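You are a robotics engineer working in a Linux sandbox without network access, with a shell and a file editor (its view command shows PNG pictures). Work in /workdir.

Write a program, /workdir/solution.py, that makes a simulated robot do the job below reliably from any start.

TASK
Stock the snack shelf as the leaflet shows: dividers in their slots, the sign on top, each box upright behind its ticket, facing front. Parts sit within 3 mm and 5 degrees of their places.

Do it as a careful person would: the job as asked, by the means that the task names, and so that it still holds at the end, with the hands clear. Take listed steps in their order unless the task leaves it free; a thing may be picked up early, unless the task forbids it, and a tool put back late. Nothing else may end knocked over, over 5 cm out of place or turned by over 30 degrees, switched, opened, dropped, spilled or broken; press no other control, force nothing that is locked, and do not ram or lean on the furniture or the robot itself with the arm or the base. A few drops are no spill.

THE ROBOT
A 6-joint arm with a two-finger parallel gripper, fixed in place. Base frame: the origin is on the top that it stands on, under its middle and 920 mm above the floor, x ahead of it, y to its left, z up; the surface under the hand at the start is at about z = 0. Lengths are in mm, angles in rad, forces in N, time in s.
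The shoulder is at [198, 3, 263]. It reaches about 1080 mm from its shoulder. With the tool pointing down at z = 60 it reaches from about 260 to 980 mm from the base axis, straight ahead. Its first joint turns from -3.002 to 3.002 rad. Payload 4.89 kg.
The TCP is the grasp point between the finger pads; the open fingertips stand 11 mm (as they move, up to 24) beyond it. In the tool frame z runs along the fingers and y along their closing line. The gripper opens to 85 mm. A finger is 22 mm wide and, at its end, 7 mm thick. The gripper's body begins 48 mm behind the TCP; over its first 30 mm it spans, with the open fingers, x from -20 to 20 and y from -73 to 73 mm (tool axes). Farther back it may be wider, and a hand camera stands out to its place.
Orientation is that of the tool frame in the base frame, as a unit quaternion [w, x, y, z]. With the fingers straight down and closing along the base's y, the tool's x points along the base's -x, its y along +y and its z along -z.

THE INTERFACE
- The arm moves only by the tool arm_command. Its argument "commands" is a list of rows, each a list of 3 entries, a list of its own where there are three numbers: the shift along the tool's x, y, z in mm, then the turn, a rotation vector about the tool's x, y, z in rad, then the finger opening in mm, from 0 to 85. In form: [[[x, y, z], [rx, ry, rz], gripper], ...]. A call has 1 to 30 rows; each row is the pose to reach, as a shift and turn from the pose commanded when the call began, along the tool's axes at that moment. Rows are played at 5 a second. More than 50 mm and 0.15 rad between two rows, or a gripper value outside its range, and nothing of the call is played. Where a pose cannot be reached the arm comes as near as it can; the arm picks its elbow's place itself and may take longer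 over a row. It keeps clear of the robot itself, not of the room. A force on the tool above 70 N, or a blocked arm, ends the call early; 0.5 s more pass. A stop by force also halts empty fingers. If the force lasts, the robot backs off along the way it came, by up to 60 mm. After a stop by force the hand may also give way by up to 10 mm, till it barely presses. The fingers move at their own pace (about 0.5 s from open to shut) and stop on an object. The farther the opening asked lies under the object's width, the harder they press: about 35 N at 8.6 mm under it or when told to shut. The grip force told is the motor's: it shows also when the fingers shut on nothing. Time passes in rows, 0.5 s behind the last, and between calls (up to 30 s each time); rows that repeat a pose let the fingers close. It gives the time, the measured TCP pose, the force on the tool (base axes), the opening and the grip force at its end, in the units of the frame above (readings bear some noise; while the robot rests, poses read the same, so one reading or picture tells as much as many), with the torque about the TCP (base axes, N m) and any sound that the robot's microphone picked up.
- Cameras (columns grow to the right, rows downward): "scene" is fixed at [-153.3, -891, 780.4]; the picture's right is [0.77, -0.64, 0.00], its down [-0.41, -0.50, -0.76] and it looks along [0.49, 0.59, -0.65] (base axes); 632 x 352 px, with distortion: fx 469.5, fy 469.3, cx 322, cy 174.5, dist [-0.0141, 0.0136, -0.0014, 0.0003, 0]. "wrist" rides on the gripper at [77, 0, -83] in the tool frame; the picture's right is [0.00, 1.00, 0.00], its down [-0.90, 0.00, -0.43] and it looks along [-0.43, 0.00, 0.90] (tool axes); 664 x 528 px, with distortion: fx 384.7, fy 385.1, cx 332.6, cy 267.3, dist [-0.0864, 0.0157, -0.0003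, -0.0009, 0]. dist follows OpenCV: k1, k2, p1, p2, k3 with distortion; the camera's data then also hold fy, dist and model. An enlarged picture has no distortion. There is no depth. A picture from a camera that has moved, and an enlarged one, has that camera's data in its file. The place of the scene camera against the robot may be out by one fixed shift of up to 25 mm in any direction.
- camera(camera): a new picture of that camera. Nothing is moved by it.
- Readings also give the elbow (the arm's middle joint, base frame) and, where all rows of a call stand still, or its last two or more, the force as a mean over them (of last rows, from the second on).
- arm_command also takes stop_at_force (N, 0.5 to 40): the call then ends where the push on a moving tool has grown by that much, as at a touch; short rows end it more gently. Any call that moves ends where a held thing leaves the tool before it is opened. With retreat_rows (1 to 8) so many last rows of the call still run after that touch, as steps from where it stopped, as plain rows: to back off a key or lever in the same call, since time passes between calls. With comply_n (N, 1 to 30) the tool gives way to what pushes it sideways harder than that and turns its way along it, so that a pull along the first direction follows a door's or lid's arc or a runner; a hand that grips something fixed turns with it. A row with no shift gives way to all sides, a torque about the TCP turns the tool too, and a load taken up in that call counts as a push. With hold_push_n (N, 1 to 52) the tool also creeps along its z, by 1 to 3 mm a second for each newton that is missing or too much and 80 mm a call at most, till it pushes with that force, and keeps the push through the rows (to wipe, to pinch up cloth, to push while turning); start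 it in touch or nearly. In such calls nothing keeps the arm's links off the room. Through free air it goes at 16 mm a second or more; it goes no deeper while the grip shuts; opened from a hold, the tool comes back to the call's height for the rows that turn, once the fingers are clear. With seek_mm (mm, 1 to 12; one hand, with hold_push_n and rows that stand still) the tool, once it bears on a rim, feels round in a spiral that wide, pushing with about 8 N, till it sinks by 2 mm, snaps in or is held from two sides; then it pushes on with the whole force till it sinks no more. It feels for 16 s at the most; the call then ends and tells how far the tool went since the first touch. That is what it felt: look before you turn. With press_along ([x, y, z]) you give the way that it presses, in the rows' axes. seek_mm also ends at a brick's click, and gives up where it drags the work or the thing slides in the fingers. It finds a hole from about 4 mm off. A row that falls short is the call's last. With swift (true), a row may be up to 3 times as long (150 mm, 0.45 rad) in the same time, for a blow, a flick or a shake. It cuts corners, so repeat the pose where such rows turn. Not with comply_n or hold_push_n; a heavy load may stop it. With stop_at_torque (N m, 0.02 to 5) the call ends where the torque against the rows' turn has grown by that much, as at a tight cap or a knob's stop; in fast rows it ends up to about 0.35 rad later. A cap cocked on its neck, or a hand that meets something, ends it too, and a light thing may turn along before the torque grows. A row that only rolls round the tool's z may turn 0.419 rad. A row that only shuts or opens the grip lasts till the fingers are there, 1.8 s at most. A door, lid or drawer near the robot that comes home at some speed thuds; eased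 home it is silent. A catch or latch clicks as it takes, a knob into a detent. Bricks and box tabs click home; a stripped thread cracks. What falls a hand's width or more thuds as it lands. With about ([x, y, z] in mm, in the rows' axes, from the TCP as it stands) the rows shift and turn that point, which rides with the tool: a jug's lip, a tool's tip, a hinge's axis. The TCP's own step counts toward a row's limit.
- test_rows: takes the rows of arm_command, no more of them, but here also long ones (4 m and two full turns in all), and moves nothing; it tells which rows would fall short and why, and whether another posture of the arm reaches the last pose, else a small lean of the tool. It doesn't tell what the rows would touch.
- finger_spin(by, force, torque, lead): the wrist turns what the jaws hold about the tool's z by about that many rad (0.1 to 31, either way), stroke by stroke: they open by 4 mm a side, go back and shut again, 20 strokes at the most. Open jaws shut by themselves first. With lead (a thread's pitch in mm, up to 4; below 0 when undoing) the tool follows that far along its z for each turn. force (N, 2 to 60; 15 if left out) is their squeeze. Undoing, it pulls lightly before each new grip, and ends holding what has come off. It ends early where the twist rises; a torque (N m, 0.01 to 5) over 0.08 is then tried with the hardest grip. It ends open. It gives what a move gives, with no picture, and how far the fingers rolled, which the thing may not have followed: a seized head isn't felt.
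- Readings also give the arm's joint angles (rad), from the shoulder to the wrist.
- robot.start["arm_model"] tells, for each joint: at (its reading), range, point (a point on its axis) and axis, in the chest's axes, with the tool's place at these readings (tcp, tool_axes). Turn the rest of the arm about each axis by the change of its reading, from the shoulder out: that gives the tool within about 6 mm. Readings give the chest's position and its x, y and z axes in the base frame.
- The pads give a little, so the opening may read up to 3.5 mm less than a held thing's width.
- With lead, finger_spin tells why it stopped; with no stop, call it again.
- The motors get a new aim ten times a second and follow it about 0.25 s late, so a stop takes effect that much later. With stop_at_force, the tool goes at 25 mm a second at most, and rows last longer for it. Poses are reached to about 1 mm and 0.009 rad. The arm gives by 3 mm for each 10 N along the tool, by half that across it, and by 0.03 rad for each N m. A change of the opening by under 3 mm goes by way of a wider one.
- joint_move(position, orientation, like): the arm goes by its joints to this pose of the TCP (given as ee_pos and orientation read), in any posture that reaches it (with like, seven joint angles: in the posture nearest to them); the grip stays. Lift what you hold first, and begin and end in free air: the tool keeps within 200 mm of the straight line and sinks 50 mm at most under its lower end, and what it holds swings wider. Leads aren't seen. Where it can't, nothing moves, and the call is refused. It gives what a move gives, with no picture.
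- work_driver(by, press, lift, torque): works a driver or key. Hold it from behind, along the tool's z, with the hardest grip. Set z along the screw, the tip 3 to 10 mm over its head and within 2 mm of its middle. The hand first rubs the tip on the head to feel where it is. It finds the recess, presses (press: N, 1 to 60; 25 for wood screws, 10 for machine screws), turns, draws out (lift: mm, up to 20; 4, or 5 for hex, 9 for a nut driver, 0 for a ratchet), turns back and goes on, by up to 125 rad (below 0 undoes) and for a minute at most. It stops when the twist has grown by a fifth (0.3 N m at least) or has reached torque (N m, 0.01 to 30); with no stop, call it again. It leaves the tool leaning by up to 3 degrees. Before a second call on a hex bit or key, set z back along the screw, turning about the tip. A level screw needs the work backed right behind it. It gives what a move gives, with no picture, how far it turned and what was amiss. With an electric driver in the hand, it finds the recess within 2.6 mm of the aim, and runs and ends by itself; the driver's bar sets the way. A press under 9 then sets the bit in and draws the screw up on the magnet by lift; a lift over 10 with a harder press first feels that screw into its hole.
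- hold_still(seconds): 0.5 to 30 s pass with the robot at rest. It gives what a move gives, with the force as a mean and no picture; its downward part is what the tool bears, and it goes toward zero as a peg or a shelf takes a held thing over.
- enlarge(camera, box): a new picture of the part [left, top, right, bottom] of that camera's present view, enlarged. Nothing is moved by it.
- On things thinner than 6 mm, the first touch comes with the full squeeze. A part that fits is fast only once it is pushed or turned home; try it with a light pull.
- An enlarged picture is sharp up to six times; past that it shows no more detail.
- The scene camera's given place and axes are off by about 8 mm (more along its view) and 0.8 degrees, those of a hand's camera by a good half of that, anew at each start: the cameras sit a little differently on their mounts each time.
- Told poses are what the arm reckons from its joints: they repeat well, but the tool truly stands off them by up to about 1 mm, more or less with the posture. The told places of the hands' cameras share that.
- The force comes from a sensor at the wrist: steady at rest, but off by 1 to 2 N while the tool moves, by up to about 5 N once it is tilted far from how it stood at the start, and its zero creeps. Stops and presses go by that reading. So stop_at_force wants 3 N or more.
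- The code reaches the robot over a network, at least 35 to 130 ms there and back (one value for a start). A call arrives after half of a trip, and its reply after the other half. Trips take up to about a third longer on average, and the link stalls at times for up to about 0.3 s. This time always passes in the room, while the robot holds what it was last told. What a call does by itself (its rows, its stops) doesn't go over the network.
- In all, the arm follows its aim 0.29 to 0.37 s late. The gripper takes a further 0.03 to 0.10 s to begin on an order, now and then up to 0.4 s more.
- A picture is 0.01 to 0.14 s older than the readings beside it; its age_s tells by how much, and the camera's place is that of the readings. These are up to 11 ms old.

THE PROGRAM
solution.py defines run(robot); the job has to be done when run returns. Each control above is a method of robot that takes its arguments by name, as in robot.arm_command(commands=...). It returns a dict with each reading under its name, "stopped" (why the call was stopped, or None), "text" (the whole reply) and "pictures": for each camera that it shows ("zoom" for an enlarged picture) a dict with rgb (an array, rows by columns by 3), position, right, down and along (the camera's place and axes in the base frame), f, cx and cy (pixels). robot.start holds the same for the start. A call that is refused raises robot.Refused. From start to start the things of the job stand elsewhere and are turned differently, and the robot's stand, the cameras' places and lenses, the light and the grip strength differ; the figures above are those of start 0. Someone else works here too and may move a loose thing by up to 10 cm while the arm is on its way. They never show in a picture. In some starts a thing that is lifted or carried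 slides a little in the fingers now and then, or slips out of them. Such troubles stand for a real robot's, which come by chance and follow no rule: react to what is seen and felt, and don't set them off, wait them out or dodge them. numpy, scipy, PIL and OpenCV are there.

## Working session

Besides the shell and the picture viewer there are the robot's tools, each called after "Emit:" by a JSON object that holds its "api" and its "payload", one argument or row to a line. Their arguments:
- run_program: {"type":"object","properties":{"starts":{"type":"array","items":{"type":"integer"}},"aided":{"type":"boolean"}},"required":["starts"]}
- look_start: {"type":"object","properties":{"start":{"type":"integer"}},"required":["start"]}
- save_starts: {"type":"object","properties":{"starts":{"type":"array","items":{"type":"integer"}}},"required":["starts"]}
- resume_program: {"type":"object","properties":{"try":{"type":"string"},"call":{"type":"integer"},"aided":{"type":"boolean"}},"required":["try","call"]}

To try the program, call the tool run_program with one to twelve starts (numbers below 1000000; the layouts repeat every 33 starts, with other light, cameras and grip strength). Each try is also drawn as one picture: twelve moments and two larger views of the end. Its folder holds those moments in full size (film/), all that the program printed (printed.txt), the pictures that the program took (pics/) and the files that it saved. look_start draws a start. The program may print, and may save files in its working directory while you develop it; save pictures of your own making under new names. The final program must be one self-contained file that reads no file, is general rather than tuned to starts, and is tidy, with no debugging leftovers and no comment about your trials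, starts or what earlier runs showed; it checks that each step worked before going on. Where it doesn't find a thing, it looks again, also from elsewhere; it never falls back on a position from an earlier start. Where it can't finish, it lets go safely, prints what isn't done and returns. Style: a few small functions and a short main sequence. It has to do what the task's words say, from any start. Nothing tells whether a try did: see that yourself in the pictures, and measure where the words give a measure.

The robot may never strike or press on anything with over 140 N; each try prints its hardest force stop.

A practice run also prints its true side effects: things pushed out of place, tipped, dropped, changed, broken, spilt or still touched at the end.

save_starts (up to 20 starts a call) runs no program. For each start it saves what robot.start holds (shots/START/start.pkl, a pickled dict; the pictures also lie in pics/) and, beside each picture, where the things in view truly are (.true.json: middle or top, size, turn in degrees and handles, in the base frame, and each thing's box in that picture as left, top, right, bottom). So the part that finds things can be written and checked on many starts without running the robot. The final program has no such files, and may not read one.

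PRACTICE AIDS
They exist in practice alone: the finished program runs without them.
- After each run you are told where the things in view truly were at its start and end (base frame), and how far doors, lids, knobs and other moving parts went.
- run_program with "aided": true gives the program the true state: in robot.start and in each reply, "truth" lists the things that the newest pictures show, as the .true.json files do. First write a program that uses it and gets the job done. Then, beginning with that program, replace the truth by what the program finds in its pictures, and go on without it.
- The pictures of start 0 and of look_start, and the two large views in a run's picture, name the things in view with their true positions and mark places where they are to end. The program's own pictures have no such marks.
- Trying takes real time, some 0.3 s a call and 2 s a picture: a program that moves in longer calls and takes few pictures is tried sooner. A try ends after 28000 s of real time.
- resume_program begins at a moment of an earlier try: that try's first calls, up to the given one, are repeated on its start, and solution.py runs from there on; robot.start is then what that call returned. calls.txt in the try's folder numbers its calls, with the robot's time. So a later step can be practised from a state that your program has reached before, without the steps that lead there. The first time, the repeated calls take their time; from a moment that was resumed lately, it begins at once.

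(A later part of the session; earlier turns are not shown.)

```bash
cd /workdir; cat src/b_vision.py
```

```text
# ---------------------------------------------------------------- seeing

MARGIN = np.array([24, 16])     # pixels by which a picture grows as it is undistorted


def sample(image, pixels):
    """Values of an image at pixels given as an array of rows by columns by 2."""
    return cv2.remap(image, pixels.astype(np.float32), None, cv2.INTER_LINEAR,
                     borderMode=cv2.BORDER_REPLICATE).astype(np.float32)


def likeness(rgb, colour):
    """From 0 to 1: how well pixels match a hue and saturation, or white, in any light."""
    hue, saturation, value = cv2.split(cv2.cvtColor(np.float32(rgb) / 255, cv2.COLOR_RGB2HSV))
    if colour is WHITE:
        return np.clip(1.6 * value - 0.5, 0, 1) * np.clip(1.6 - 4 * saturation, 0, 1)
    off_hue = ((hue - colour[0] + 180) % 360 - 180) / (4 + 3 / colour[1])
    off_saturation = np.log((saturation + 0.02) / colour[1]) / 0.4
    return np.exp(-0.5 * (off_hue ** 2 + off_saturation ** 2)) * np.clip(value / 0.15 - 1, 0, 1)


class View:
    """A wrist picture without distortion. `mount` is the camera's error, shared by all views."""

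    def __init__(self, picture, tool, opening, mount):
        axes = np.array([picture["right"], picture["down"], picture["along"]]).T
        self.told = frame(Rotation.from_matrix(axes), picture["position"])
        self.tool, self.mount = tool, mount
        lens = np.array([[picture["f"], 0, picture["cx"]],
                         [0, picture.get("fy", picture["f"]), picture["cy"]], [0, 0, 1]])
        rows, columns = picture["rgb"].shape[:2]
        self.lens = lens.copy()
        self.lens[:2, 2] += MARGIN
        x, y = cv2.initUndistortRectifyMap(lens, np.array(picture.get("dist", np.zeros(5))), None,
                                           self.lens, (columns, rows) + 2 * MARGIN, cv2.CV_32FC1)
        rgb = cv2.remap(picture["rgb"], x, y, cv2.INTER_CUBIC, borderMode=cv2.BORDER_REPLICATE)
        rgb = cv2.GaussianBlur(np.float32(rgb), (0, 0), 0.7)
        self.rgb = np.uint8(rgb.round())
        self.slopes = [np.int16(cv2.Sobel(rgb, -1, dx, 1 - dx).round()) for dx in (1, 0)]
        self.level = np.int16(8 * (cv2.blur(rgb.mean(2), (7, 7)) + 25))     # scaled like the slopes
        free = ((x > 2) & (y > 2) & (x < columns - 3) & (y < rows - 3)).astype(np.uint8)
        for corners in hand_shape(round(opening)).corners[:7]:
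            outline = cv2.convexHull(self.project(apply(tool, corners)).astype(np.int32))
            cv2.fillConvexPoly(free, outline, 0)
        self.free = cv2.erode(free, np.ones((9, 9)), borderValue=0)

    @property
    def camera(self):
        return self.told @ self.mount

    def project(self, points):
        rays = apply(inv(self.camera), points) @ self.lens.T
        return rays[:, :2] / np.maximum(rays[:, 2:], 1)

    def shows(self, points, faces):
        seen = sample(self.free, self.project(points)[None])[0] > 0.5
        seen[seen] = ~hidden(points[seen], self.camera[:3, 3], faces)
        return seen

    @cached_property
    def level_edges(self):
        """Edge strength times cos and sin of twice the heading that a level edge would have."""
        dx, dy = np.float32(self.slopes)
        twice = ((dx + 1j * dy) ** 2).sum(2)
        slope = np.sqrt(twice)
        v, u = np.indices(slope.shape)
        line = np.dstack([slope.real, slope.imag, -slope.real * u - slope.imag * v])
        normal = line @ (self.lens @ self.camera[:3, :3].T)
        angle = 2 * np.arctan2(normal[..., 1], normal[..., 0])
        strength = abs(slope) / (abs(slope) + 0.08 * self.level)
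        return np.dstack([-strength * np.cos(angle), -strength * np.sin(angle)]).astype(np.float32)


def from_above(views, images, corner, cells, cell, z):
    """The mean of the views' images on a level grid of square cells at height z."""
    total, count = 0, np.float32(0.2)
    grid = np.array([[cell, 0, corner[0]], [0, cell, corner[1]], [0, 0, z], [0, 0, 1]])
    for view, image in zip(views, images):
        warp = view.lens @ inv(view.camera)[:3] @ grid
        blur = 0.5 * cell * view.lens[0, 0] / max(view.camera[2, 3] - z, 50)
        seen, values = (cv2.warpPerspective(layer, warp, (cells, cells), flags=cv2.WARP_INVERSE_MAP
                                            | cv2.INTER_LINEAR).reshape(cells, cells, -1)
                        for layer in (view.free, cv2.GaussianBlur(image, (0, 0), blur)))
        total, count = total + seen * values, count + seen
    return total / count


def search(thing, views, guess, radius, cell, turn=180, keep=4):
    """The likeliest poses within a radius and a turn about the vertical from the guess."""
    tilt = pose(z=guess[2, 3], yaw=-heading(guess)) @ pose(*-guess[:3, 3]) @ guess
    points, ways = apply(tilt, thing.outline.points), thing.outline.ways @ tilt[:3, :3].T
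    top = (abs(ways[:, 2]) < 0.1) & (distance(points + (0, 0, 1), thing.shape.faces(tilt)) > 0.5)
    points, ways = points[top], np.exp(2j * np.arctan2(ways[top, 1], ways[top, 0]))
    rim = int((norm(points[:, :2], axis=1).max() + 15) / cell)
    inner = int(radius / cell)
    grid = guess[:2, 3] - (inner + rim) * cell, 2 * (inner + rim) + 1, cell
    edges, layers = [view.level_edges for view in views], []
    for z in np.unique(points[:, 2].round()):
        level = points[:, 2].round() == z
        layers.append((from_above(views, edges, *grid, z), points[level], ways[level] / len(ways)))
    for colour, weight, spots in thing.paint:
        spots, images = apply(tilt, spots), [likeness(view.rgb, colour) for view in views]
        layers.append((from_above(views, images, *grid, spots[:, 2].max()), spots,
                       np.full(len(spots), 0.6 * weight / len(spots))))
    yaws = heading(guess) + np.linspace(-turn, turn, 2 + int(turn * rim / 50))
    best, best_yaw = np.full((2, 2 * inner + 1, 2 * inner + 1), -1, np.float32)
    for yaw in yaws:
        score = 0
        for image, spots, weights in layers:
            if np.iscomplexobj(weights):
                weights = (weights * np.exp(2j * np.radians(yaw))).view(float)
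            kernel = np.zeros((2 * rim + 1, 2 * rim + 1, image.shape[2]), np.float32)
            u, v = (apply(pose(yaw=yaw), spots)[:, :2] / cell + rim).round().astype(int).T
            np.add.at(kernel, (v, u), weights.reshape(len(spots), -1))
            score = score + cv2.matchTemplate(image, kernel, cv2.TM_CCORR)
        best_yaw[score > best], best = yaw, np.maximum(score, best)
    v, u = np.nonzero(best == cv2.dilate(best, np.ones((9, 9))))
    return [pose(*guess[:2, 3] + (np.array([u[i], v[i]]) - inner) * cell, 0, best_yaw[v[i], u[i]])
            @ tilt for i in np.argsort(-best[v, u])[:keep]]


def edge_profiles(shape, where, view, others, steps):
    """For each visible edge point: the picture's edges at those steps (mm) across it, and how
    far the point moves across for each of the six ways to move the shape."""
    points = apply(where, shape.points)
    seen = view.shows(points, np.vstack([shape.faces(where), *others]))
    if shape.plain:     # its creases show less surely than its outline, so they count half
        rays = points - view.camera[:3, 3]
        seen[::2] &= distance(points + rays / norm(rays[0]), shape.faces(where))[::2] > -0.02
    if not seen.any():
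        return np.zeros((0, len(steps))), np.zeros((0, 6))
    points, pixels = points[seen], view.project(points[seen])
    along = view.project(points + shape.ways[seen] @ where[:3, :3].T) - pixels
    along /= norm(along, axis=1, keepdims=True) + 1e-9
    across = along[:, ::-1] * (1, -1)
    scale = np.maximum(view.lens[0, 0] / apply(inv(view.camera), points)[:, 2:], 1.6)
    moves = [((view.project(apply(where @ twist(0.1 * way), shape.points[seen])) - pixels)
              * across).sum(1) for way in np.eye(6)]
    probes = pixels[:, None] + (scale * steps)[..., None] * across[:, None]
    dx, dy = (sample(slope, probes) for slope in view.slopes)
    crossing, running = (norm(dx * way[:, None, :1] + dy * way[:, None, 1:], axis=2)
                         for way in (across, along))
    peaks = (crossing >= np.roll(crossing, 1, 1)) & (crossing > np.roll(crossing, -1, 1))
    peaks[:, [0, -1]] = False
    slope = (np.maximum(crossing - running, 0) / sample(view.level, probes)) ** 2
    return peaks * slope / (slope + 0.04 ** 2), np.array(moves).T / (0.1 * scale)


def fit(shape, start, views, slack, reaches=(5, 2.5, 1.5), others=()):
    """Move a shape onto the pictures' edges. `slack` is the doubt about the start pose in its
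    six ways. Gives the pose and the share of its visible edges that the pictures bear out."""
    shift, stiffness = np.zeros(6), np.diag(1 / np.maximum(slack, 1e-3) ** 2)
    for reach in reaches:
        steps = np.linspace(-reach, reach, 41)
        peaks, moves = map(np.vstack, zip(*(
            edge_profiles(shape, start @ twist(shift), view, others, steps) for view in views)))
        change = np.zeros(6)
        for spread in np.geomspace(reach / 2, reach / 5, 10):
            pull = peaks * np.exp(-0.5 * ((steps - (moves @ change)[:, None]) / spread) ** 2)
            trust = pull.sum(1) / (pull.sum(1) + 0.4)
            aims = pull @ steps / (pull.sum(1) + 1e-9)
            change = np.linalg.solve(moves.T * trust @ moves + stiffness,
                                     moves.T @ (trust * aims) - stiffness @ shift)
        shift += change
    near = abs(steps - (moves @ change)[:, None]) < 0.8
    return start @ twist(shift), (peaks * near).max(1).sum() / (len(peaks) + 8)


def mean_over(points, faces, views, measure, unseen):
    """The mean of measure(view, pixels) over a patch; views count by how large they show it."""
    total, weight = 20 * unseen, 20
    for view in views:
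        pixels = view.project(points[view.shows(points, faces)]).astype(np.float32)
        if len(pixels) > 2:
            area = cv2.contourArea(cv2.convexHull(pixels))
            total, weight = total + area * measure(view, pixels[None]).mean(), weight + area
    return total / weight


def looks_right(thing, where, views, others):
    """How well a thing's colours and its lettering show, were it at that pose."""
    def colour_match(colour):
        return lambda view, pixels: likeness(sample(view.rgb, pixels), colour)

    def print_contrast(view, pixels):
        slope = norm(np.dstack([sample(slope, pixels) for slope in view.slopes]), axis=2)
        return slope / (slope + 0.1 * sample(view.level, pixels))

    faces = np.vstack([thing.shape.faces(where), *others])
    colours = sum(weight * mean_over(apply(where, spots), faces, views, colour_match(colour), 0)
                  for colour, weight, spots in thing.paint)
    if thing.lettering is None:
        return colours, 0
    return colours, mean_over(apply(where, thing.lettering), faces, views, print_contrast, 0.25)


def sightings(part, views, guess, radius, others, keep=4, slack=(0.3, 0, 0)):
    """Convincing poses of a part near a guess as (rating, pose), the best first. `slack` is the
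    doubt about its height and its two ways of leaning."""
    found, plain = [], part.lettering is None
    cell = 1.5 if radius < 200 else 2.5
    for start in search(part, views, guess, radius, cell, 90 if plain else 180, keep) + [guess]:
        for turned in [start] if plain else [start, start @ HALF_TURN]:
            where, support = fit(part.outline, turned, views, (3, 3, *slack, 4), others=others)
            colours, lettering = looks_right(part, where, views, others)
            rating = support * np.sqrt(max(colours, 0))
            if rating > 0.25:
                found.append((rating + lettering / 2, where))
    return sorted(found, key=lambda one: -one[0])


def fit_top(part, guess, views, others, reach=3):
    """The exact pose of a standing part, sought so far along its width from the guess; and how
    well the views bear out its top."""
    settings = views, (1.5, 1, 0.1, 0, 0, 1), (2, 1.5), others
    where, support = max((fit(part.top, guess @ pose(x), *settings)
                          for x in np.arange(-reach, reach + 1, 1.5)), key=lambda one: one[1])
    return fit(part.outline, where, *settings)[0], support


def print_marks(view):
    """Pixels and descriptors of small marks in the strip of a view between the fingers."""
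    grey = np.log(view.rgb.mean(2, np.float32) + 20)
    detail = np.tanh(6 * (grey - cv2.GaussianBlur(grey, (0, 0), 5)))
    strip = abs(np.indices(grey.shape)[1] - view.lens[0, 2]) < 110
    marks, looks = cv2.SIFT_create(nOctaveLayers=5).detectAndCompute(np.uint8(128 + 127 * detail),
                                                                      np.uint8(strip))
    return np.array([mark.pt for mark in marks]), looks


def fit_hold(part, held, first, view):
    """How a box sits in the fingers, judged by its print, which sat at `held` in the first view.
    It may have slid or turned on the pads, and given a little in the other three ways. Also
    gives how many marks bear that out."""
    def misses(move):
        return np.append(first.project(apply(first.tool @ twist(move) @ held, points)) - pixels, 2 * move[1::2])

    (before, looks), (after, new_looks) = print_marks(first), print_marks(view)
    pairs = [(a.queryIdx, a.trainIdx) for a, b in cv2.BFMatcher().knnMatch(looks, new_looks, k=2)
             if a.distance < 0.8 * b.distance]
    if not pairs:
        return held, 0
    before, after = (pixels[index] for pixels, index in zip((before, after), np.transpose(pairs)))
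    where = first.tool @ held
    skin = part.skin[~hidden(apply(where, part.skin), first.camera[:3, 3], part.shape.faces(where))]
    apart = before[:, None] - first.project(apply(where, skin))
    nearest, on_box = norm(apart, axis=2).argmin(1), norm(apart, axis=2).min(1) < 8
    points, pixels = skin[nearest][on_box], (after - apart[range(len(apart)), nearest])[on_box]
    if len(points) < 3:
        return held, 0
    best = min((least_squares(misses, (0, 0, slide, 0, turn, 0), loss="cauchy")
                for slide, turn in ((0, 0), (10, 0), (20, 0), (0, -45), (0, 45))), key=lambda one: one.cost)
    return twist(best.x) @ held, (norm(best.fun[:-3].reshape(-1, 2), axis=1) < 2).sum()


def bare_spots(shelf, views):
    """Places on the table behind the shelf, those that the views show to be plainest first."""
    edges = [np.minimum(norm(np.dstack(view.slopes), axis=2) / view.level, 0.2) for view in views]
    clutter = cv2.GaussianBlur(from_above(views, edges, (-800, -800), 320, 5, 0), (0, 0), 11)
    spots = apply(facing(shelf.at), np.mgrid[160:201:40, -120:121:40, :1].reshape(3, -1).T)[:, :2]
    return sorted(spots, key=lambda spot: clutter[tuple(((spot[::-1] + 800) / 5).astype(int))])


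def calibrate(shelf, views):
    """Find the camera's mount error and the shelf's pose from views of the shelf."""
    def misses(values):
        views[0].mount[:] = twist(values[:6])
        where = shelf.at @ pose(*values[6:])
        return np.concatenate([(view.project(apply(where, points)) - pixels).ravel() / 10
                               for view, points, pixels in matches] + [values[8:9]])

    for slack in (3, 1):
        matches = []
        for view in views:
            guess = search(shelf, [view], shelf.at, 24, 2, turn=4)[0] if slack > 1 else shelf.at
            where = fit(shelf.shape, guess, [view], slack * np.array([1, 1, 1, 0.2, 0.2, 0.3]),
                        (4, 3, 2, 1.5))[0]
            seen = view.shows(apply(where, shelf.shape.points), shelf.shape.faces(where))
            points = shelf.shape.points[seen]
            matches.append((view, points, view.project(apply(where, points))))
        values = least_squares(misses, np.r_[offset(np.eye(4), views[0].mount), np.zeros(4)]).x
        misses(values)
        shelf.at = shelf.at @ pose(*values[6:])
```

```bash
cd /workdir; cat src/c_arm.py
```

```text
# ---------------------------------------------------------------- the arm

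DOWN = pose(pitch=180)      # fingers straight down, the camera toward -x
CRUISE = 118                # whatever crosses the table stays above this height
SAG = 22                    # room for a load to slide down in the fingers
CEILING = 372               # the TCP stays below this one


class Trouble(Exception):
    """A step did not work."""


def joints(tool, flipped):
    """The six joint angles (rad) for a tool pose, elbow up, with the wrist flipped or not."""
    wrist = tool[:3, 3] - 242.1 * tool[:3, 2] - (60, 0, 263)
    pan = np.arctan2(wrist[1], wrist[0]) - np.arcsin(134 / max(norm(wrist[:2]), 134))
    ahead, side = np.array([[np.cos(pan), np.sin(pan), 0], [-np.sin(pan), np.cos(pan), 0]])
    sign = -1 if flipped else 1
    link = sign * np.cross(tool[:3, 2], side)
    link /= norm(link)
    out, up = (wrist - 100 * link) @ ahead, wrist[2] - 100 * link[2]
    elbow = np.arccos(np.clip((out ** 2 + up ** 2 - 425 ** 2 - 392 ** 2) / (2 * 425 * 392), -1, 1))
    lift = np.arctan2(out, up) - np.arctan2(392 * np.sin(elbow), 425 + 392 * np.cos(elbow))
    bend = lift + elbow + np.arctan2(sign * link[2], sign * link @ ahead) - np.pi * flipped
    return np.array([pan, lift, elbow, bend, sign * np.arccos(tool[:3, 2] @ side),
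                     np.arctan2(link @ tool[:3, 1], -link @ tool[:3, 0])])


def reachable(tool, flipped, spare=0.0):
    """Whether the joints allow a pose, with so many rad to spare."""
    _, _, elbow, bend, _, roll = joints(tool, flipped)
    off_axis = norm(tool[:2, 3] - 242.1 * tool[:2, 2] - (60, 0))
    return (0.2 < elbow < 2.79 - spare and bend > spare - 1.14 and abs(roll) < 3.03 - 3 * spare
            and off_axis > 145)


def arm_room(tool, flipped):
    """How far the hand keeps from the middle of the upper arm."""
    pan, lift = np.degrees(joints(tool, flipped)[:2])
    upper_arm = pose(60, 0, 263, yaw=pan, pitch=lift) @ pose(y=137)
    points = apply(inv(upper_arm) @ tool, hand_shape(85).points)
    return norm(np.minimum(points, (np.inf, np.inf, 0)), axis=1).min()


def forearm(tool, flipped):
    """Points along the middle of the forearm's end and of the wrist joint there."""
    pan, lift, elbow = np.degrees(joints(tool, flipped)[:3])
    return apply(pose(60, 0, 263, yaw=pan, pitch=lift) @ pose(z=425, pitch=elbow),
                 np.array([(0, 7, 270), (0, 7, 330), (0, 7, 392), (0, 70, 392), (0, 134, 392)]))


def raised(tool, by=0, to=-np.inf):
    return pose(z=max(by, to - tool[2, 3])) @ tool


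def highest(tool, z, flipped):
    """The tool raised as near to the height z as the joints allow."""
    lifted = (raised(tool, to=height) for height in np.arange(z, tool[2, 3], -10))
    return next((up for up in lifted if reachable(up, flipped, 0.01)), tool)


def line(a, b, flipped, step=42):
    """Poses from a to b, on an arc round the base, turning the way that the wrist allows."""
    change = np.degrees(joints(b, flipped) - joints(a, flipped))
    swing, turn = bearing(b) - bearing(a), heading(b) - heading(a)
    turn += 360 * round((change[0] - change[5] - turn) / 360)
    tilt = offset(a, pose(yaw=-turn) @ b)[3:]
    shift = (pose(yaw=-swing) @ b - a)[:3, 3]
    length = np.hypot(norm(shift), np.radians(swing) * max(norm(a[:2, 3]), norm(b[:2, 3])))
    count = 1 + int(max(length, 6 * (abs(turn) + norm(tilt))) / step)
    path = []
    for t in np.arange(1, count + 1) / count:
        path.append(pose(yaw=t * turn) @ a @ twist([0, 0, 0, *t * tilt]))
        path[-1][:3, 3] = apply(pose(yaw=t * swing), a[:3, 3] + t * shift)
    return path


def through(stations, flipped, step=42):
    return [tool for a, b in zip(stations, stations[1:]) if not np.allclose(a, b)
            for tool in line(a, b, flipped, step)]


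def gap(shape, where, things):
    """How near a shape at that pose comes to the things."""
    points, faces, least = apply(where, shape.points), shape.faces(where), 99
    for thing in things:
        if norm(thing.at[:2, 3] - where[:2, 3]) < thing.size[0] / 2 + 150:
            least = min(least, distance(points, thing.shape.faces(thing.at)).min(),
                        distance(apply(thing.at, thing.shape.points), faces).min())
    return least


class Arm:
    def __init__(self, robot):
        self.robot, self.mount, self.opening = robot, np.eye(4), 85
        self.read(robot.start)

    def call(self, control, **arguments):
        try:
            return getattr(self.robot, control)(**arguments)
        except self.robot.Refused as refusal:
            raise Trouble(f"{control} was refused: {refusal}") from refusal

    def read(self, reply):
        self.tool = frame(Rotation.from_quat(np.roll(reply["orientation"], -1)), reply["ee_pos"])
        self.width, self.flipped = reply["width"], reply["joint angles"][5] < 0
        self.holding = self.width > 1 and reply["grasp_force"] > 0.3
        return reply.get("stopped")

    def rows(self, path):
        rows, turn = [], np.zeros(3)
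        for step in (offset(self.tool, tool) for tool in path):
            long_way = step[3:] * (1 - 360 / (norm(step[3:]) + 1e-9))
            turn = min(step[3:], long_way, key=lambda one: norm(one - turn))
            rows.append([step[:3].tolist(), np.radians(turn).tolist(), float(self.opening)])
        return rows

    def allows(self, path):
        """Ask the robot whether it can follow a path without meeting itself. It takes 30 rows
        at a time, so the way to each piece is told in long ones."""
        for end in range(len(path), 0, -20):
            lead, piece = path[:max(end - 20, 0)], path[max(end - 20, 0):end]
            rows = self.rows(lead[::-1][::1 + len(lead) // 10][::-1] + piece)
            rows = [row for row in rows if norm(row[1]) < 5.9]      # a full turn has no axis
            if "every row" not in self.call("test_rows", commands=rows)["text"]:
                return False
        return True

    def follow(self, path, **stops):
        """Play a path; gives the reason if it was stopped."""
        for first in range(0, len(path), 24):
            piece = path[first:first + 24]
            rows = self.rows(piece + piece[-1:])
            stopped = self.read(self.call("arm_command", commands=rows, **stops))
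            if stopped or norm(offset(piece[-1], self.tool)) > 6 + len(piece) / 4:
                return stopped or "the arm fell short"
        return None

    def play(self, path, **stops):
        stopped = self.follow(path, **stops)
        if stopped:
            raise Trouble(stopped)

    def move(self, goal, step=42, **stops):
        self.play(line(self.tool, goal, self.flipped, step), **stops)

    def descend(self, goal, above, step, force):
        """Go over a goal, then down to so far above it; tells whether a touch came first."""
        stations = [self.tool, raised(goal, to=self.tool[2, 3]), raised(goal, above)]
        return bool(self.follow(through(stations, self.flipped, step), stop_at_force=force))

    def grip(self, opening):
        self.opening = np.clip(opening, 0, 85)
        return self.follow([self.tool] * 2)

    def squeeze(self, size, pinch):
        """Shut the fingers on a thing of that size, a little further if they do not hold it."""
        wide = self.opening
        for tighter in (0, 1, 2):
            if not self.grip(size - pinch - tighter) and self.holding and -10 < self.width - size < 4:
                return
            self.grip(max(wide, self.width + 4))
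        raise Trouble("the grasp missed")

    def held_fast(self, way):
        """Whether the load resists a small move sideways, as it does in a socket."""
        start = raised(self.tool, 1.5)
        self.move(start)
        stopped = self.follow(line(start, pose(*5 * way) @ start, self.flipped, 0.7), stop_at_force=4)
        self.move(start)
        return bool(stopped) and self.holding

    def feel_in(self):
        """Press down and feel round for the opening that the held part has missed."""
        self.read(self.call("arm_command", commands=self.rows([self.tool] * 10), hold_push_n=8,
                            seek_mm=4, press_along=(-self.tool[2, :3]).tolist()))

    def flip_wrist(self):
        angles = np.insert(joints(self.tool, not self.flipped), 2, 0)
        quaternion = np.roll(Rotation.from_matrix(self.tool[:3, :3]).as_quat(), 1)
        self.read(self.call("joint_move", position=self.tool[:3, 3].tolist(),
                            orientation=quaternion.tolist(), like=angles.tolist()))

    def look(self, at=None):
        """A view from where the hand is; enlarged round a point, if one is given."""
        picture = self.call("camera", camera="wrist")["pictures"]["wrist"]
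        view = View(picture, self.tool, self.width, self.mount)
        if at is not None:
            size = np.array(picture["rgb"].shape[1::-1])
            corner = np.clip(view.project(at[None])[0] - MARGIN - size / 6, 0, size * 2 / 3)
            box = np.r_[corner, corner + size / 3].astype(int).tolist()
            picture = self.call("enlarge", camera="wrist", box=box)["pictures"]["zoom"]
            view = View(picture, self.tool, self.width, self.mount)
        return view
```

```bash
cd /workdir; sed -n 1,270p src/d_job.py
```

```text
# ---------------------------------------------------------------- planning

@dataclass
class Plan:
    """How a part is taken and where it is set down."""
    cost: float
    flipped: bool
    span: int               # the part's size between the pads
    grasp: np.ndarray       # the tool's pose in the part's frame
    twin: np.ndarray        # the half turn, if any, by which the part is taken the other way round
    seat: np.ndarray        # the part's pose as it is set down
    final: bool = True      # whether that is its place on the shelf

    def pick(self, part):
        return part.at @ self.twin @ self.grasp


def overhead(x, y, z=340):
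    """The tool pose with the camera looking straight down, the fingers leading to the left."""
    return pose(x, y, z, yaw=np.degrees(np.arctan2(y, x)) + 90, pitch=25) @ DOWN


@lru_cache
def grasps(part):
    """Ways to hold a part from above, as (cost, span, tool pose in the part's frame)."""
    width, thickness, _ = part.size
    grips = [(0, thickness, yaw) for yaw in (0, 180) if thickness < 80]
    grips += [(4, width, yaw) for yaw in (90, 270) if width < (80 if part.fallen else 40)]
    tilts = range(-60, 61, 10) if part.fallen else range(-40, 41, 10)
    shifts, found = (0,) if part.socket and not part.fallen else (0, -12, 12), []
    for (cost, span, yaw), tilt, shift, less in product(grips, tilts, shifts, range(0, 25, 4)):
        sin, cos = np.sin(np.radians(abs(tilt))), np.cos(np.radians(tilt))
        depth = part.depth - less - 11 * sin
        touch = min(38, depth / cos) / 2        # from the fingertips to the middle of the contact
        tool = (pose(yaw=yaw) @ pose(shift, 0, touch * cos - depth, pitch=tilt) @ DOWN
                @ pose(z=touch - fingertip(span)))
        if (depth > 11 or not less) and distance(part.shape.points, hand_shape(span + 16).faces(tool)).min() > 6:
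            shallow = less / 3 + max(0, 28 - depth) ** 2 / 14
            off_centre = abs(shift) / min(part.pinch, 4)        # its weight turns it in a light pinch
            found.append((cost + abs(tilt / 10) ** 1.5 + off_centre + shallow, span, tool))
    return found


def leaning(part, lean):
    """A part tipped to its front about its foot."""
    height = part.size[2]
    rise = part.size[1] / 2 * np.sin(np.radians(abs(lean)))
    return pose(z=rise - height, roll=lean) @ pose(z=height)


def plans(part, seats, things):
    """Ways to bring a part to one of the (cost, seat) pairs that the joints and the things
    around allow, roughly the best first."""
    room = lru_cache(None)(lambda span, tool: gap(hand_shape(span), np.frombuffer(tool).reshape(4, 4), things))
    solids = np.vstack([thing.shape.faces(thing.at) for thing in things])
    twins, waiting = [np.eye(4)] + [HALF_TURN] * part.reversible, []
    options = [Plan(cost + extra + 2 * flipped, flipped, span, grasp, twin, seat)
               for (cost, span, grasp), (extra, seat), twin, flipped
               in product(grasps(part), seats, twins, (False, True)) if seat[2] @ grasp[:, 2] < -0.6]
    for number, plan in enumerate(sorted(options, key=lambda one: one.cost)):
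        while waiting and waiting[0][0] <= plan.cost:
            yield heappop(waiting)[2]
        ends = plan.pick(part), plan.seat @ plan.grasp
        if all(reachable(tool, plan.flipped, 0.03) for tool in (*ends, raised(ends[0], 60))):
            to_arm = min(arm_room(tool, plan.flipped) for tool in ends)
            to_things = np.array([room(plan.span, tool.tobytes()) for tool in ends])
            body = np.vstack(hand_shape(plan.span).corners[6:])
            if to_arm > 55 and to_things.min() > 4 and all(
                    apply(tool, body)[:, 2].min() > 16
                    and distance(forearm(tool, plan.flipped), solids).min() > 67 for tool in ends):
                roll = joints(ends[1], plan.flipped)[5] - joints(ends[0], plan.flipped)[5]
                plan.cost += (max(0, 85 - to_arm) / 6 + (np.maximum(12 - to_things, 0) ** 2).sum() / 9
                              + abs(roll) / 4)
                heappush(waiting, (plan.cost, number, plan))
    yield from (plan for _, _, plan in sorted(waiting))


def lookout(part, grasp):
    """The height from which the hand looks at a part."""
    return max(grasp[2, 3] + max(75, 0.6 * part.size[0]), CRUISE + 28)


def hover(part, seat, held, flipped, things):
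    """The tool pose above a seat that keeps the part clear of all, even if it has slid down."""
    lift = next(lift for lift in range(10, 400, 5) if gap(part.shape, raised(seat, lift), things) > 10)
    tool = seat @ inv(held)
    return highest(tool, tool[2, 3] + lift + SAG, flipped)


def routes(start, goal, flipped, moving, things):
    """Clear ways from start to goal, the lowest first: up, across and down. `moving` holds the
    hand and its load as (shape, pose in the tool frame)."""
    hang = max(tool[2, 3] - apply(tool @ on, shape.points)[:, 2].min()
               for tool in (start, goal) for shape, on in moving)
    detours = [None, (pose(yaw=(bearing(start) + bearing(goal)) / 2) @ pose(480))[:2, 3]]
    detours += [thing.at[:2, 3] + facing(thing.at)[:2, :2] @ (-65, side)
                for thing in things if thing.name == "shelf" for side in (-270, 270)]
    for sag in (SAG, 0)[len(moving) == 1:]:
        for z, detour in product(np.arange(CRUISE + hang + sag, CEILING, 20), detours):
            across = [start, goal]
            if detour is not None:
                across.insert(1, pose(*detour - goal[:2, 3]) @ goal)
            across = [highest(tool, z, flipped) for tool in across]
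            path = through([start, *across, goal], flipped) or [goal]
            if (min(tool[2, 3] for tool in across) > CRUISE + hang - 15
                    and all(reachable(tool, flipped) for tool in path)
                    and all(gap(shape, raised(tool @ on, -drop), things) > 9
                            for tool in through(across, flipped, 15)
                            for (shape, on), drop in zip(moving, (0, sag)))):
                yield path


# ---------------------------------------------------------------- the job

class Job:
    def __init__(self, robot):
        self.arm, self.shelf, self.steps = Arm(robot), make_shelf(), make_steps()
        self.parts = sum(self.steps, [])
        self.spots = []                     # bare places on the table
        self.load, self.held = None, None   # the part in the fingers and its pose in the tool frame
        self.taken = None                   # that pose, and a view, from when a box was taken
        self.span = 0                       # the load's size between the pads

    def things(self, *without):
        """What is known to stand on the table."""
        return [thing for thing in [self.shelf] + self.parts
                if thing.at is not None and thing is not self.load and thing not in without]

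    def screens(self, *without):
        """The solids that may hide something from the camera."""
        faces = [thing.shape.faces(thing.at) for thing in self.things(*without)]
        if self.load and self.load not in without:
            faces.append(self.load.shape.faces(self.arm.tool @ self.held))
        return faces

    def lose(self, part, near):
        """Forget where a part, or the one that it stands in for, is."""
        part = next(one for one in self.parts if one.name == part.name)
        part.at, part.done, part.near = None, False, near[:2, 3]

    def vacant(self, part, where):
        """Whether a part may be at a pose without being, or being in, something else."""
        middle = apply(where, np.array([[0, 0, -part.size[2] / 2]]))
        return gap(part.outline, where, self.things()) > -4 and all(
            distance(middle, faces) > 1 for faces in self.screens(self.shelf))

    # ------------------------------------------------------------ getting about

    def travel(self, *goals):
        """Go to the first of the goals that can be reached."""
        arm = self.arm
        moving = [(hand_shape(round(max(arm.width, arm.opening))), np.eye(4))]
        if self.load:
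            moving.append((self.load.shape, self.held))
        for goal in goals:
            while gap(moving[0][0], goal, self.things()) < 10:
                goal = raised(goal, 10)
            ways = routes(arm.tool, goal, arm.flipped, moving, self.things())
            for path in filter(arm.allows, islice(ways, 8)):
                return arm.play(path)
        raise Trouble("there is no way there")

    def set_wrist(self, flipped):
        """Flip the wrist high above the table, where both postures reach."""
        if flipped != self.arm.flipped:
            self.travel(*(pose(yaw=around) @ pose(450, 0, 340, pitch=-20) @ pose(yaw=yaw) @ DOWN
                          for around in (35, 0, 60) for yaw in (-90, 90)))
            self.arm.flip_wrist()

    # ------------------------------------------------------------ finding things

    def look_from(self, tools, at=None):
        """Views from those of the tool poses that can be reached."""
        self.set_wrist(False)
        self.arm.opening, views = 85, []
        for tool in tools:
            with suppress(Trouble):
                self.travel(tool)
                views.append(self.arm.look(at))
        if not views:
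            raise Trouble("there is no way to look at it")
        return views

    def look_round(self, radius):
        bearings = np.radians(np.linspace(-70, 90, 9))
        return self.look_from([overhead(radius * np.cos(b), radius * np.sin(b)) for b in bearings])

    def look_about(self, centre, at=None):
        """Look down on a place from four sides."""
        middle = pose(yaw=bearing(pose(*centre))) @ pose(np.clip(norm(centre), 420, 500))
        return self.look_from([overhead(*(middle @ pose(x, y + 35))[:2, 3])
                               for x, y in ((-80, -110), (80, -110), (80, 110), (-80, 110))], at)

    def look_at(self, part, grasp, aside=False):
        """Look at a part from above a grasp, or from a little to the side of that."""
        z, shift = lookout(part, grasp), aside * (part.size[2] + 90) / 3
        edge_on = [grasp]
        if abs(grasp[:3, 1] @ part.at[:3, 1]) < 0.7 and not part.fallen:
            edge_on = [pose(*grasp[:3, 3], heading(grasp) + turn) @ DOWN for turn in (90, -90)]
        tools = [highest(tool @ pose(y=y), z, self.arm.flipped) for tool in edge_on for y in {shift, -shift}]
        self.arm.opening = 85 if part.fallen else 60
        self.travel(*sorted(tools, key=lambda tool: abs(norm(tool[:2, 3]) - 420)))
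        return self.arm.look()

    def find_shelf(self, views):
        """Find the shelf, then settle its pose and the camera's from four closer views."""
        shelf = self.shelf
        for guess in search(shelf, views, pose(350), 500, 5, keep=2):
            shelf.at = guess
            close = self.look_from([facing(shelf.at) @ pose(*stand) @ DOWN for stand in
                                    [(30, -40, 250, 90, 0), (70, -100, 250, 0, 20),
                                     (70, 100, 250, 0, 20), (30, 40, 250, -90, 0)]])
            calibrate(shelf, close)
            if fit(shelf.shape, shelf.at, close, np.zeros(6), [1.5])[1] > 0.5:
                return True
            self.arm.mount[:] = np.eye(4)
        shelf.at = None
        return False

    def survey(self):
        """Find the shelf and the parts. The small ones, which hide least, come last."""
        views = next((views for views in map(self.look_round, (470, 540)) if self.find_shelf(views)), None)
        if not views:
            raise Trouble("the shelf was not found")
        self.spots = bare_spots(self.shelf, views)[:4]
        for size, alike in groupby(sorted(self.parts, key=lambda p: p.size[::-1], reverse=True),
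                                   key=lambda p: p.size):
            alike = list(alike)
            guess = pose(300, 0, TRAY_FLOOR + size[2], yaw=-90)
            for _, where in sightings(alike[0], views, guess, 750, self.screens(), 4 * len(alike)):
                if alike and self.vacant(alike[0], where):
                    alike.pop(0).at = where

    def candidates(self, forms, views, centre, radius):
        """Where a part may be in one of its forms, as (rating, form, pose), the best first."""
        guesses = [(forms[0], self.shelf.at @ forms[0].place, 10)]
        for form in forms:
            floors = [2] + [tier[1] for tier in TIERS] * (form.size[2] < 10)
            guesses += [(form, pose(*centre, floor + form.size[2]), radius) for floor in floors]
        found = [(rating, form, where) for form, guess, reach in guesses for rating, where
                 in sightings(form, views, guess, reach, self.screens(), 3, (3, 4, 4))
                 if self.vacant(form, where)]
        return sorted(found, key=lambda one: -one[0])

    def seek(self, part):
        """Find a part again: round where it was lost, else standing anywhere on the table. Gives
        the part if it stands, else a stand-in for it."""
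        for local in (True, False)[part.near is None:]:
            forms = [part] + fallen_forms(part) * local
            views = self.look_about(part.near) if local else self.look_round(500)
            found = self.candidates(forms, views, *((part.near, 220) if local else ((300, 0), 750)))
            for _, _, rough in found[:2]:
                close = self.look_about(rough[:2, 3], rough[:3, 3])
                for rating, form, where in self.candidates(forms, close, rough[:2, 3], 40)[:1]:
                    if rating > 0.5:
                        form.at = where
                        return form
        raise Trouble("it was not found")

    def track_shelf(self, view):
        """Bring the poses of the shelf and of what it bears up to date; gives how they moved."""
        shelf, others = self.shelf, self.screens(self.shelf)
        where, support = fit(shelf.shape, shelf.at, [view], (2, 2, 0.3, 0, 0, 0.2), (3, 1.5), others)
        if support < 0.5:
            where, support = max((fit(shelf.shape, start, [view], (3, 3, 0.3, 0, 0, 1), others=others)
                                  for start in search(shelf, [view], shelf.at, 120, 2, turn=30)),
                                 key=lambda one: one[1])
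        if support < 0.45:
```

```bash
cd /workdir; sed -n 270,520p src/d_job.py
```

```text
        if support < 0.45:
            raise Trouble("the shelf is not where it was")
        moved = pose(*where[:3, 3], heading(where)) @ inv(shelf.at)
        for thing in [shelf] + [part for part in self.parts if part.done]:
            thing.at = moved @ thing.at
        return moved

    def in_place(self, part, views):
        """Whether views from above show a part in its place."""
        place, others = self.shelf.at @ part.place, self.screens(part)
        if part.socket:
            return any(norm(offset(place, where)) < 7
                       for _, where in sightings(part, views, place, 4, others, 1, (0.3, 2, 0)))
        where, support = fit_top(part, place, views[-1:], others)
        miss = offset(place, where)
        return support > 0.45 and norm(miss[:2]) < 3.2 and abs(miss[5]) < 5

    # ------------------------------------------------------------ choosing a plan

    def shelf_seats(self, part):
        """The part's place. A box may go in leaning a little, to keep the hand clear; it then
        starts a little to the front, as it rocks back when it is let go. A low one rocks less,
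        and a brittle one must not touch the lip."""
        place, ahead = self.shelf.at @ part.place, 0.05 if part.brittle or part.size[2] < 64 else 0.125
        return [(lean ** 2 / 16, place @ pose(y=-ahead * lean) @ leaning(part, lean))
                for lean in ((0,) if part.socket else (0, 3, 5, 7, 9))]

    def table_seats(self, rest):
        """The bare places on the table, for a part that rests there in the given way."""
        return [(rank, pose(*spot, yaw=yaw) @ rest)
                for rank, spot in enumerate(self.spots) for yaw in range(0, 360, 45)]

    def seats(self, part):
        """Where a part may go next, as (final, seats), the most useful first: to its place or
        turned up on the table, else just out into the open."""
        width, _, height = part.size
        if part.place is None:
            yield False, self.table_seats(pose(z=width / 2, pitch=-90) @ pose(z=height / 2))
        else:
            yield True, self.shelf_seats(part)
        if part.fallen or not (part.socket or min(norm(self.spots - part.at[:2, 3], axis=1)) < 15):
            yield False, self.table_seats(pose(z=height))

    def workable(self, part, plan):
        """Whether the arm can carry out a plan, with a little to spare toward its base."""
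        arm, things, held = self.arm, self.things(part), inv(plan.grasp)
        pick, put = plan.pick(part), plan.seat @ plan.grasp
        over = hover(part, plan.seat, held, plan.flipped, things)
        moving = [(hand_shape(plan.span), np.eye(4)), (part.shape, held)]
        carry = next(routes(pick, over, plan.flipped, moving, things), None)
        if not carry:
            return False
        self.set_wrist(plan.flipped)
        above = highest(pick, lookout(part, pick), arm.flipped)
        fetch = next(routes(arm.tool, above, arm.flipped, [(hand_shape(60), np.eye(4))], things), None)
        inward = pose(*-6 * put[:2, 3] / norm(put[:2, 3]))
        return fetch and arm.allows(fetch + [pick] + carry + [inward @ over, inward @ put])

    def choose(self, part):
        """The best workable plan, to the shelf or else to the table. Among like ones, those that
        need no flip of the wrist go first."""
        for final, seats in self.seats(part):
            tried = {False: [], True: []}
            for _, band in groupby(plans(part, seats, self.things(part)), lambda one: one.cost // 4):
                for plan in sorted(band, key=lambda one: one.flipped != self.arm.flipped):
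                    wrists = np.array([(tool @ pose(60, 0, -160))[:3, 3]
                                       for tool in (plan.pick(part), plan.seat @ plan.grasp)])
                    if all(norm(wrists - others, axis=1).max() > 9 for others in tried[plan.flipped]):
                        if self.workable(part, plan):
                            return replace(plan, final=final)
                        tried[plan.flipped].append(wrists)
        raise Trouble("there is no way to take it")

    # ------------------------------------------------------------ handling

    def approach(self, part):
        """Go above the part, and look until it is where the plan has it."""
        for _ in range(3):
            plan, expected = self.choose(part), part.at
            views = [self.look_at(part, plan.pick(part), aside)
                     for aside in ((True, False) if part.socket else (False,))]
            seen = sightings(part, views, expected, 12, self.screens(part), 2)
            if part.fallen:
                seen = [one for one in seen if norm(offset(expected, one[1])) < 20]
            if not seen:
                break
            part.at = fit_top(part, seen[0][1], views, self.screens(part), 3 if part.socket else 7.5)[0]
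            if norm(offset(expected, part.at)) < 6:
                return plan
        self.lose(part, expected)
        raise Trouble("it is not where it was seen")

    def opening(self, part, span, tool, most):
        """How wide the fingers may open round a part without touching its neighbours."""
        return min(span + np.clip(gap(hand_shape(span), tool, self.things(part)), 5, most), 85)

    def pick(self, part, plan):
        arm, grasp = self.arm, plan.pick(part)
        arm.opening = self.opening(part, plan.span, grasp, 14)
        arm.move(raised(grasp, to=arm.tool[2, 3]), 15)
        if part.size[2] < 10:       # too thin to judge its height by sight: feel for the table
            arm.follow(line(arm.tool, raised(grasp, -6), arm.flipped, 3), stop_at_force=4)
            arm.move(raised(arm.tool, 1.5))
        else:
            arm.move(grasp, 5, stop_at_force=6)
        arm.squeeze(plan.span, part.pinch)
        x, _, z = offset(grasp, arm.tool)[:3]
        self.load, self.held, self.span = part, pose(-x, 0, -z) @ inv(plan.grasp), plan.span
        self.taken = None if part.skin is None else (self.held, arm.look())
        width = arm.width
        arm.move(raised(arm.tool, 25), 8)
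        if arm.width < width - 1.5:
            self.drop()
            raise Trouble("the fingers slid off it")

    def check_hold(self, view):
        """Measure how the load sits in the fingers: it may have slid, or turned at a bump."""
        held, marks = fit_hold(self.load, *self.taken, view) if self.taken else (self.held, 0)
        if marks > 12:
            self.held = held
        elif not self.arm.holding:
            raise Trouble("it left the fingers")

    def plug_in(self, seat):
        """Lower the load into a socket, feeling for it if need be; tells whether it is home."""
        arm, part, goal = self.arm, self.load, seat @ inv(self.held)
        above = lambda: arm.tool[2, 3] - goal[2, 3]
        if not arm.descend(goal, part.socket + 20, 5, 6):
            arm.descend(goal, -13, 2.5, 6)
        for _ in range(3):
            if arm.holding and above() > 4:
                arm.feel_in()
            if not arm.holding or above() < -12:
                return False
            if above() < 4 or arm.held_fast(seat[:3, np.argmin(part.size)]):
                return True
        return False

    def set_down(self, seat):
        """Lower the load until it bears; tells whether it then rests squarely on the seat."""
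        arm, goal = self.arm, seat @ inv(self.held)
        if not arm.descend(goal, 50, 5, 4):
            arm.descend(goal, 2 if self.load.brittle else -1 if self.taken else -8, 4, 4)
        self.check_hold(arm.look())
        miss = offset(seat, arm.tool @ self.held)
        return not self.taken or (miss[2] < 5 and abs(miss[4]) < 4)

    def put(self, seat, final):
        """Bring the load over a seat and lower it in. A bump tips it; then try a little aside."""
        arm, part, aside = self.arm, self.load, 0
        lower = self.plug_in if part.socket and (final or not part.fallen) else self.set_down
        for _ in range(4):
            self.travel(hover(part, seat, self.held, arm.flipped, self.things()))
            view = arm.look()
            self.check_hold(view)
            if final:
                seat = self.track_shelf(view) @ seat
            if lower(seat @ pose(aside)):
                return self.release(self.shelf.at @ part.place if final else seat)
            if self.taken:
                aside += 1.3 * np.sign(offset(seat, arm.tool @ self.held)[4])
        raise Trouble("it does not go in")

    def release(self, rest):
        arm, part = self.arm, self.load
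        part.at, self.load = rest, None
        if part.fallen:
            self.lose(part, rest)
        arm.grip(self.opening(part, self.span, arm.tool, 10))
        arm.move(raised(arm.tool, 55), 12)

    def drop(self):
        """Open the fingers on a load that has slipped, or that has nowhere to go."""
        self.lose(self.load, self.arm.tool)
        self.load = None
        self.arm.grip(self.span + 10)

    def verify(self, part, grasp):
        """Look whether the part stands in its place, from a second side if in doubt."""
        part.at, views = self.shelf.at @ part.place, []
        for aside in (False, True):
            views.append(self.look_at(part, grasp, aside))
            if self.in_place(part, views):
                part.done = True
                return
        self.lose(part, part.at)
        raise Trouble("it is not in its place")

    def stock(self, part):
        """Bring a part to its place, by way of the bare table if it cannot go there as it lies."""
        for _ in range(4):
            form = self.seek(part) if part.at is None else part
            if form is part and norm(offset(self.shelf.at @ part.place, part.at)) < 5:
                part.done = True
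                return
            plan = self.approach(form)
            self.pick(form, plan)
            self.put(plan.seat, plan.final)
            if plan.final:
                return self.verify(part, form.at @ plan.grasp)
        raise Trouble("it does not stand up")

    def recover(self):
        """Set down what is still held, and get the hand clear."""
        arm, part = self.arm, self.load
        if part:
            turn = heading(arm.tool @ self.held)
            seats = [pose(*spot, part.size[2], turn) for spot in self.spots]
            for seat in [part.at] * 2 if part.socket and not part.fallen else seats:
                if self.load and arm.holding:
                    with suppress(Trouble):
                        self.put(seat, final=False)
        if self.load:
            self.drop()
        arm.follow(line(arm.tool, highest(arm.tool, arm.tool[2, 3] + 60, arm.flipped), arm.flipped, 12))

    def withdraw(self):
        """Lift the hand high above the shelf."""
        self.look_from([overhead(*(pose(yaw=bearing(self.shelf.at)) @ pose(420, 35))[:2, 3])])

    def attempt(self, name, action, *arguments):
        """Do something, and recover if it does not work."""
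        try:
            action(*arguments)
        except Trouble as trouble:
            print(f"{name}: {trouble}")
            with suppress(Trouble):
                self.recover()


def run(robot):
    job = Job(robot)
    job.attempt("survey", job.survey)
    if job.spots:
        for step in job.steps:
            for part in 2 * [part for part in step for _ in range(2)]:
                if not part.done:
                    job.attempt(part.name, job.stock, part)
        job.attempt("withdrawal", job.withdraw)
    print("Not done:", [part.name for part in job.parts if not part.done])
```

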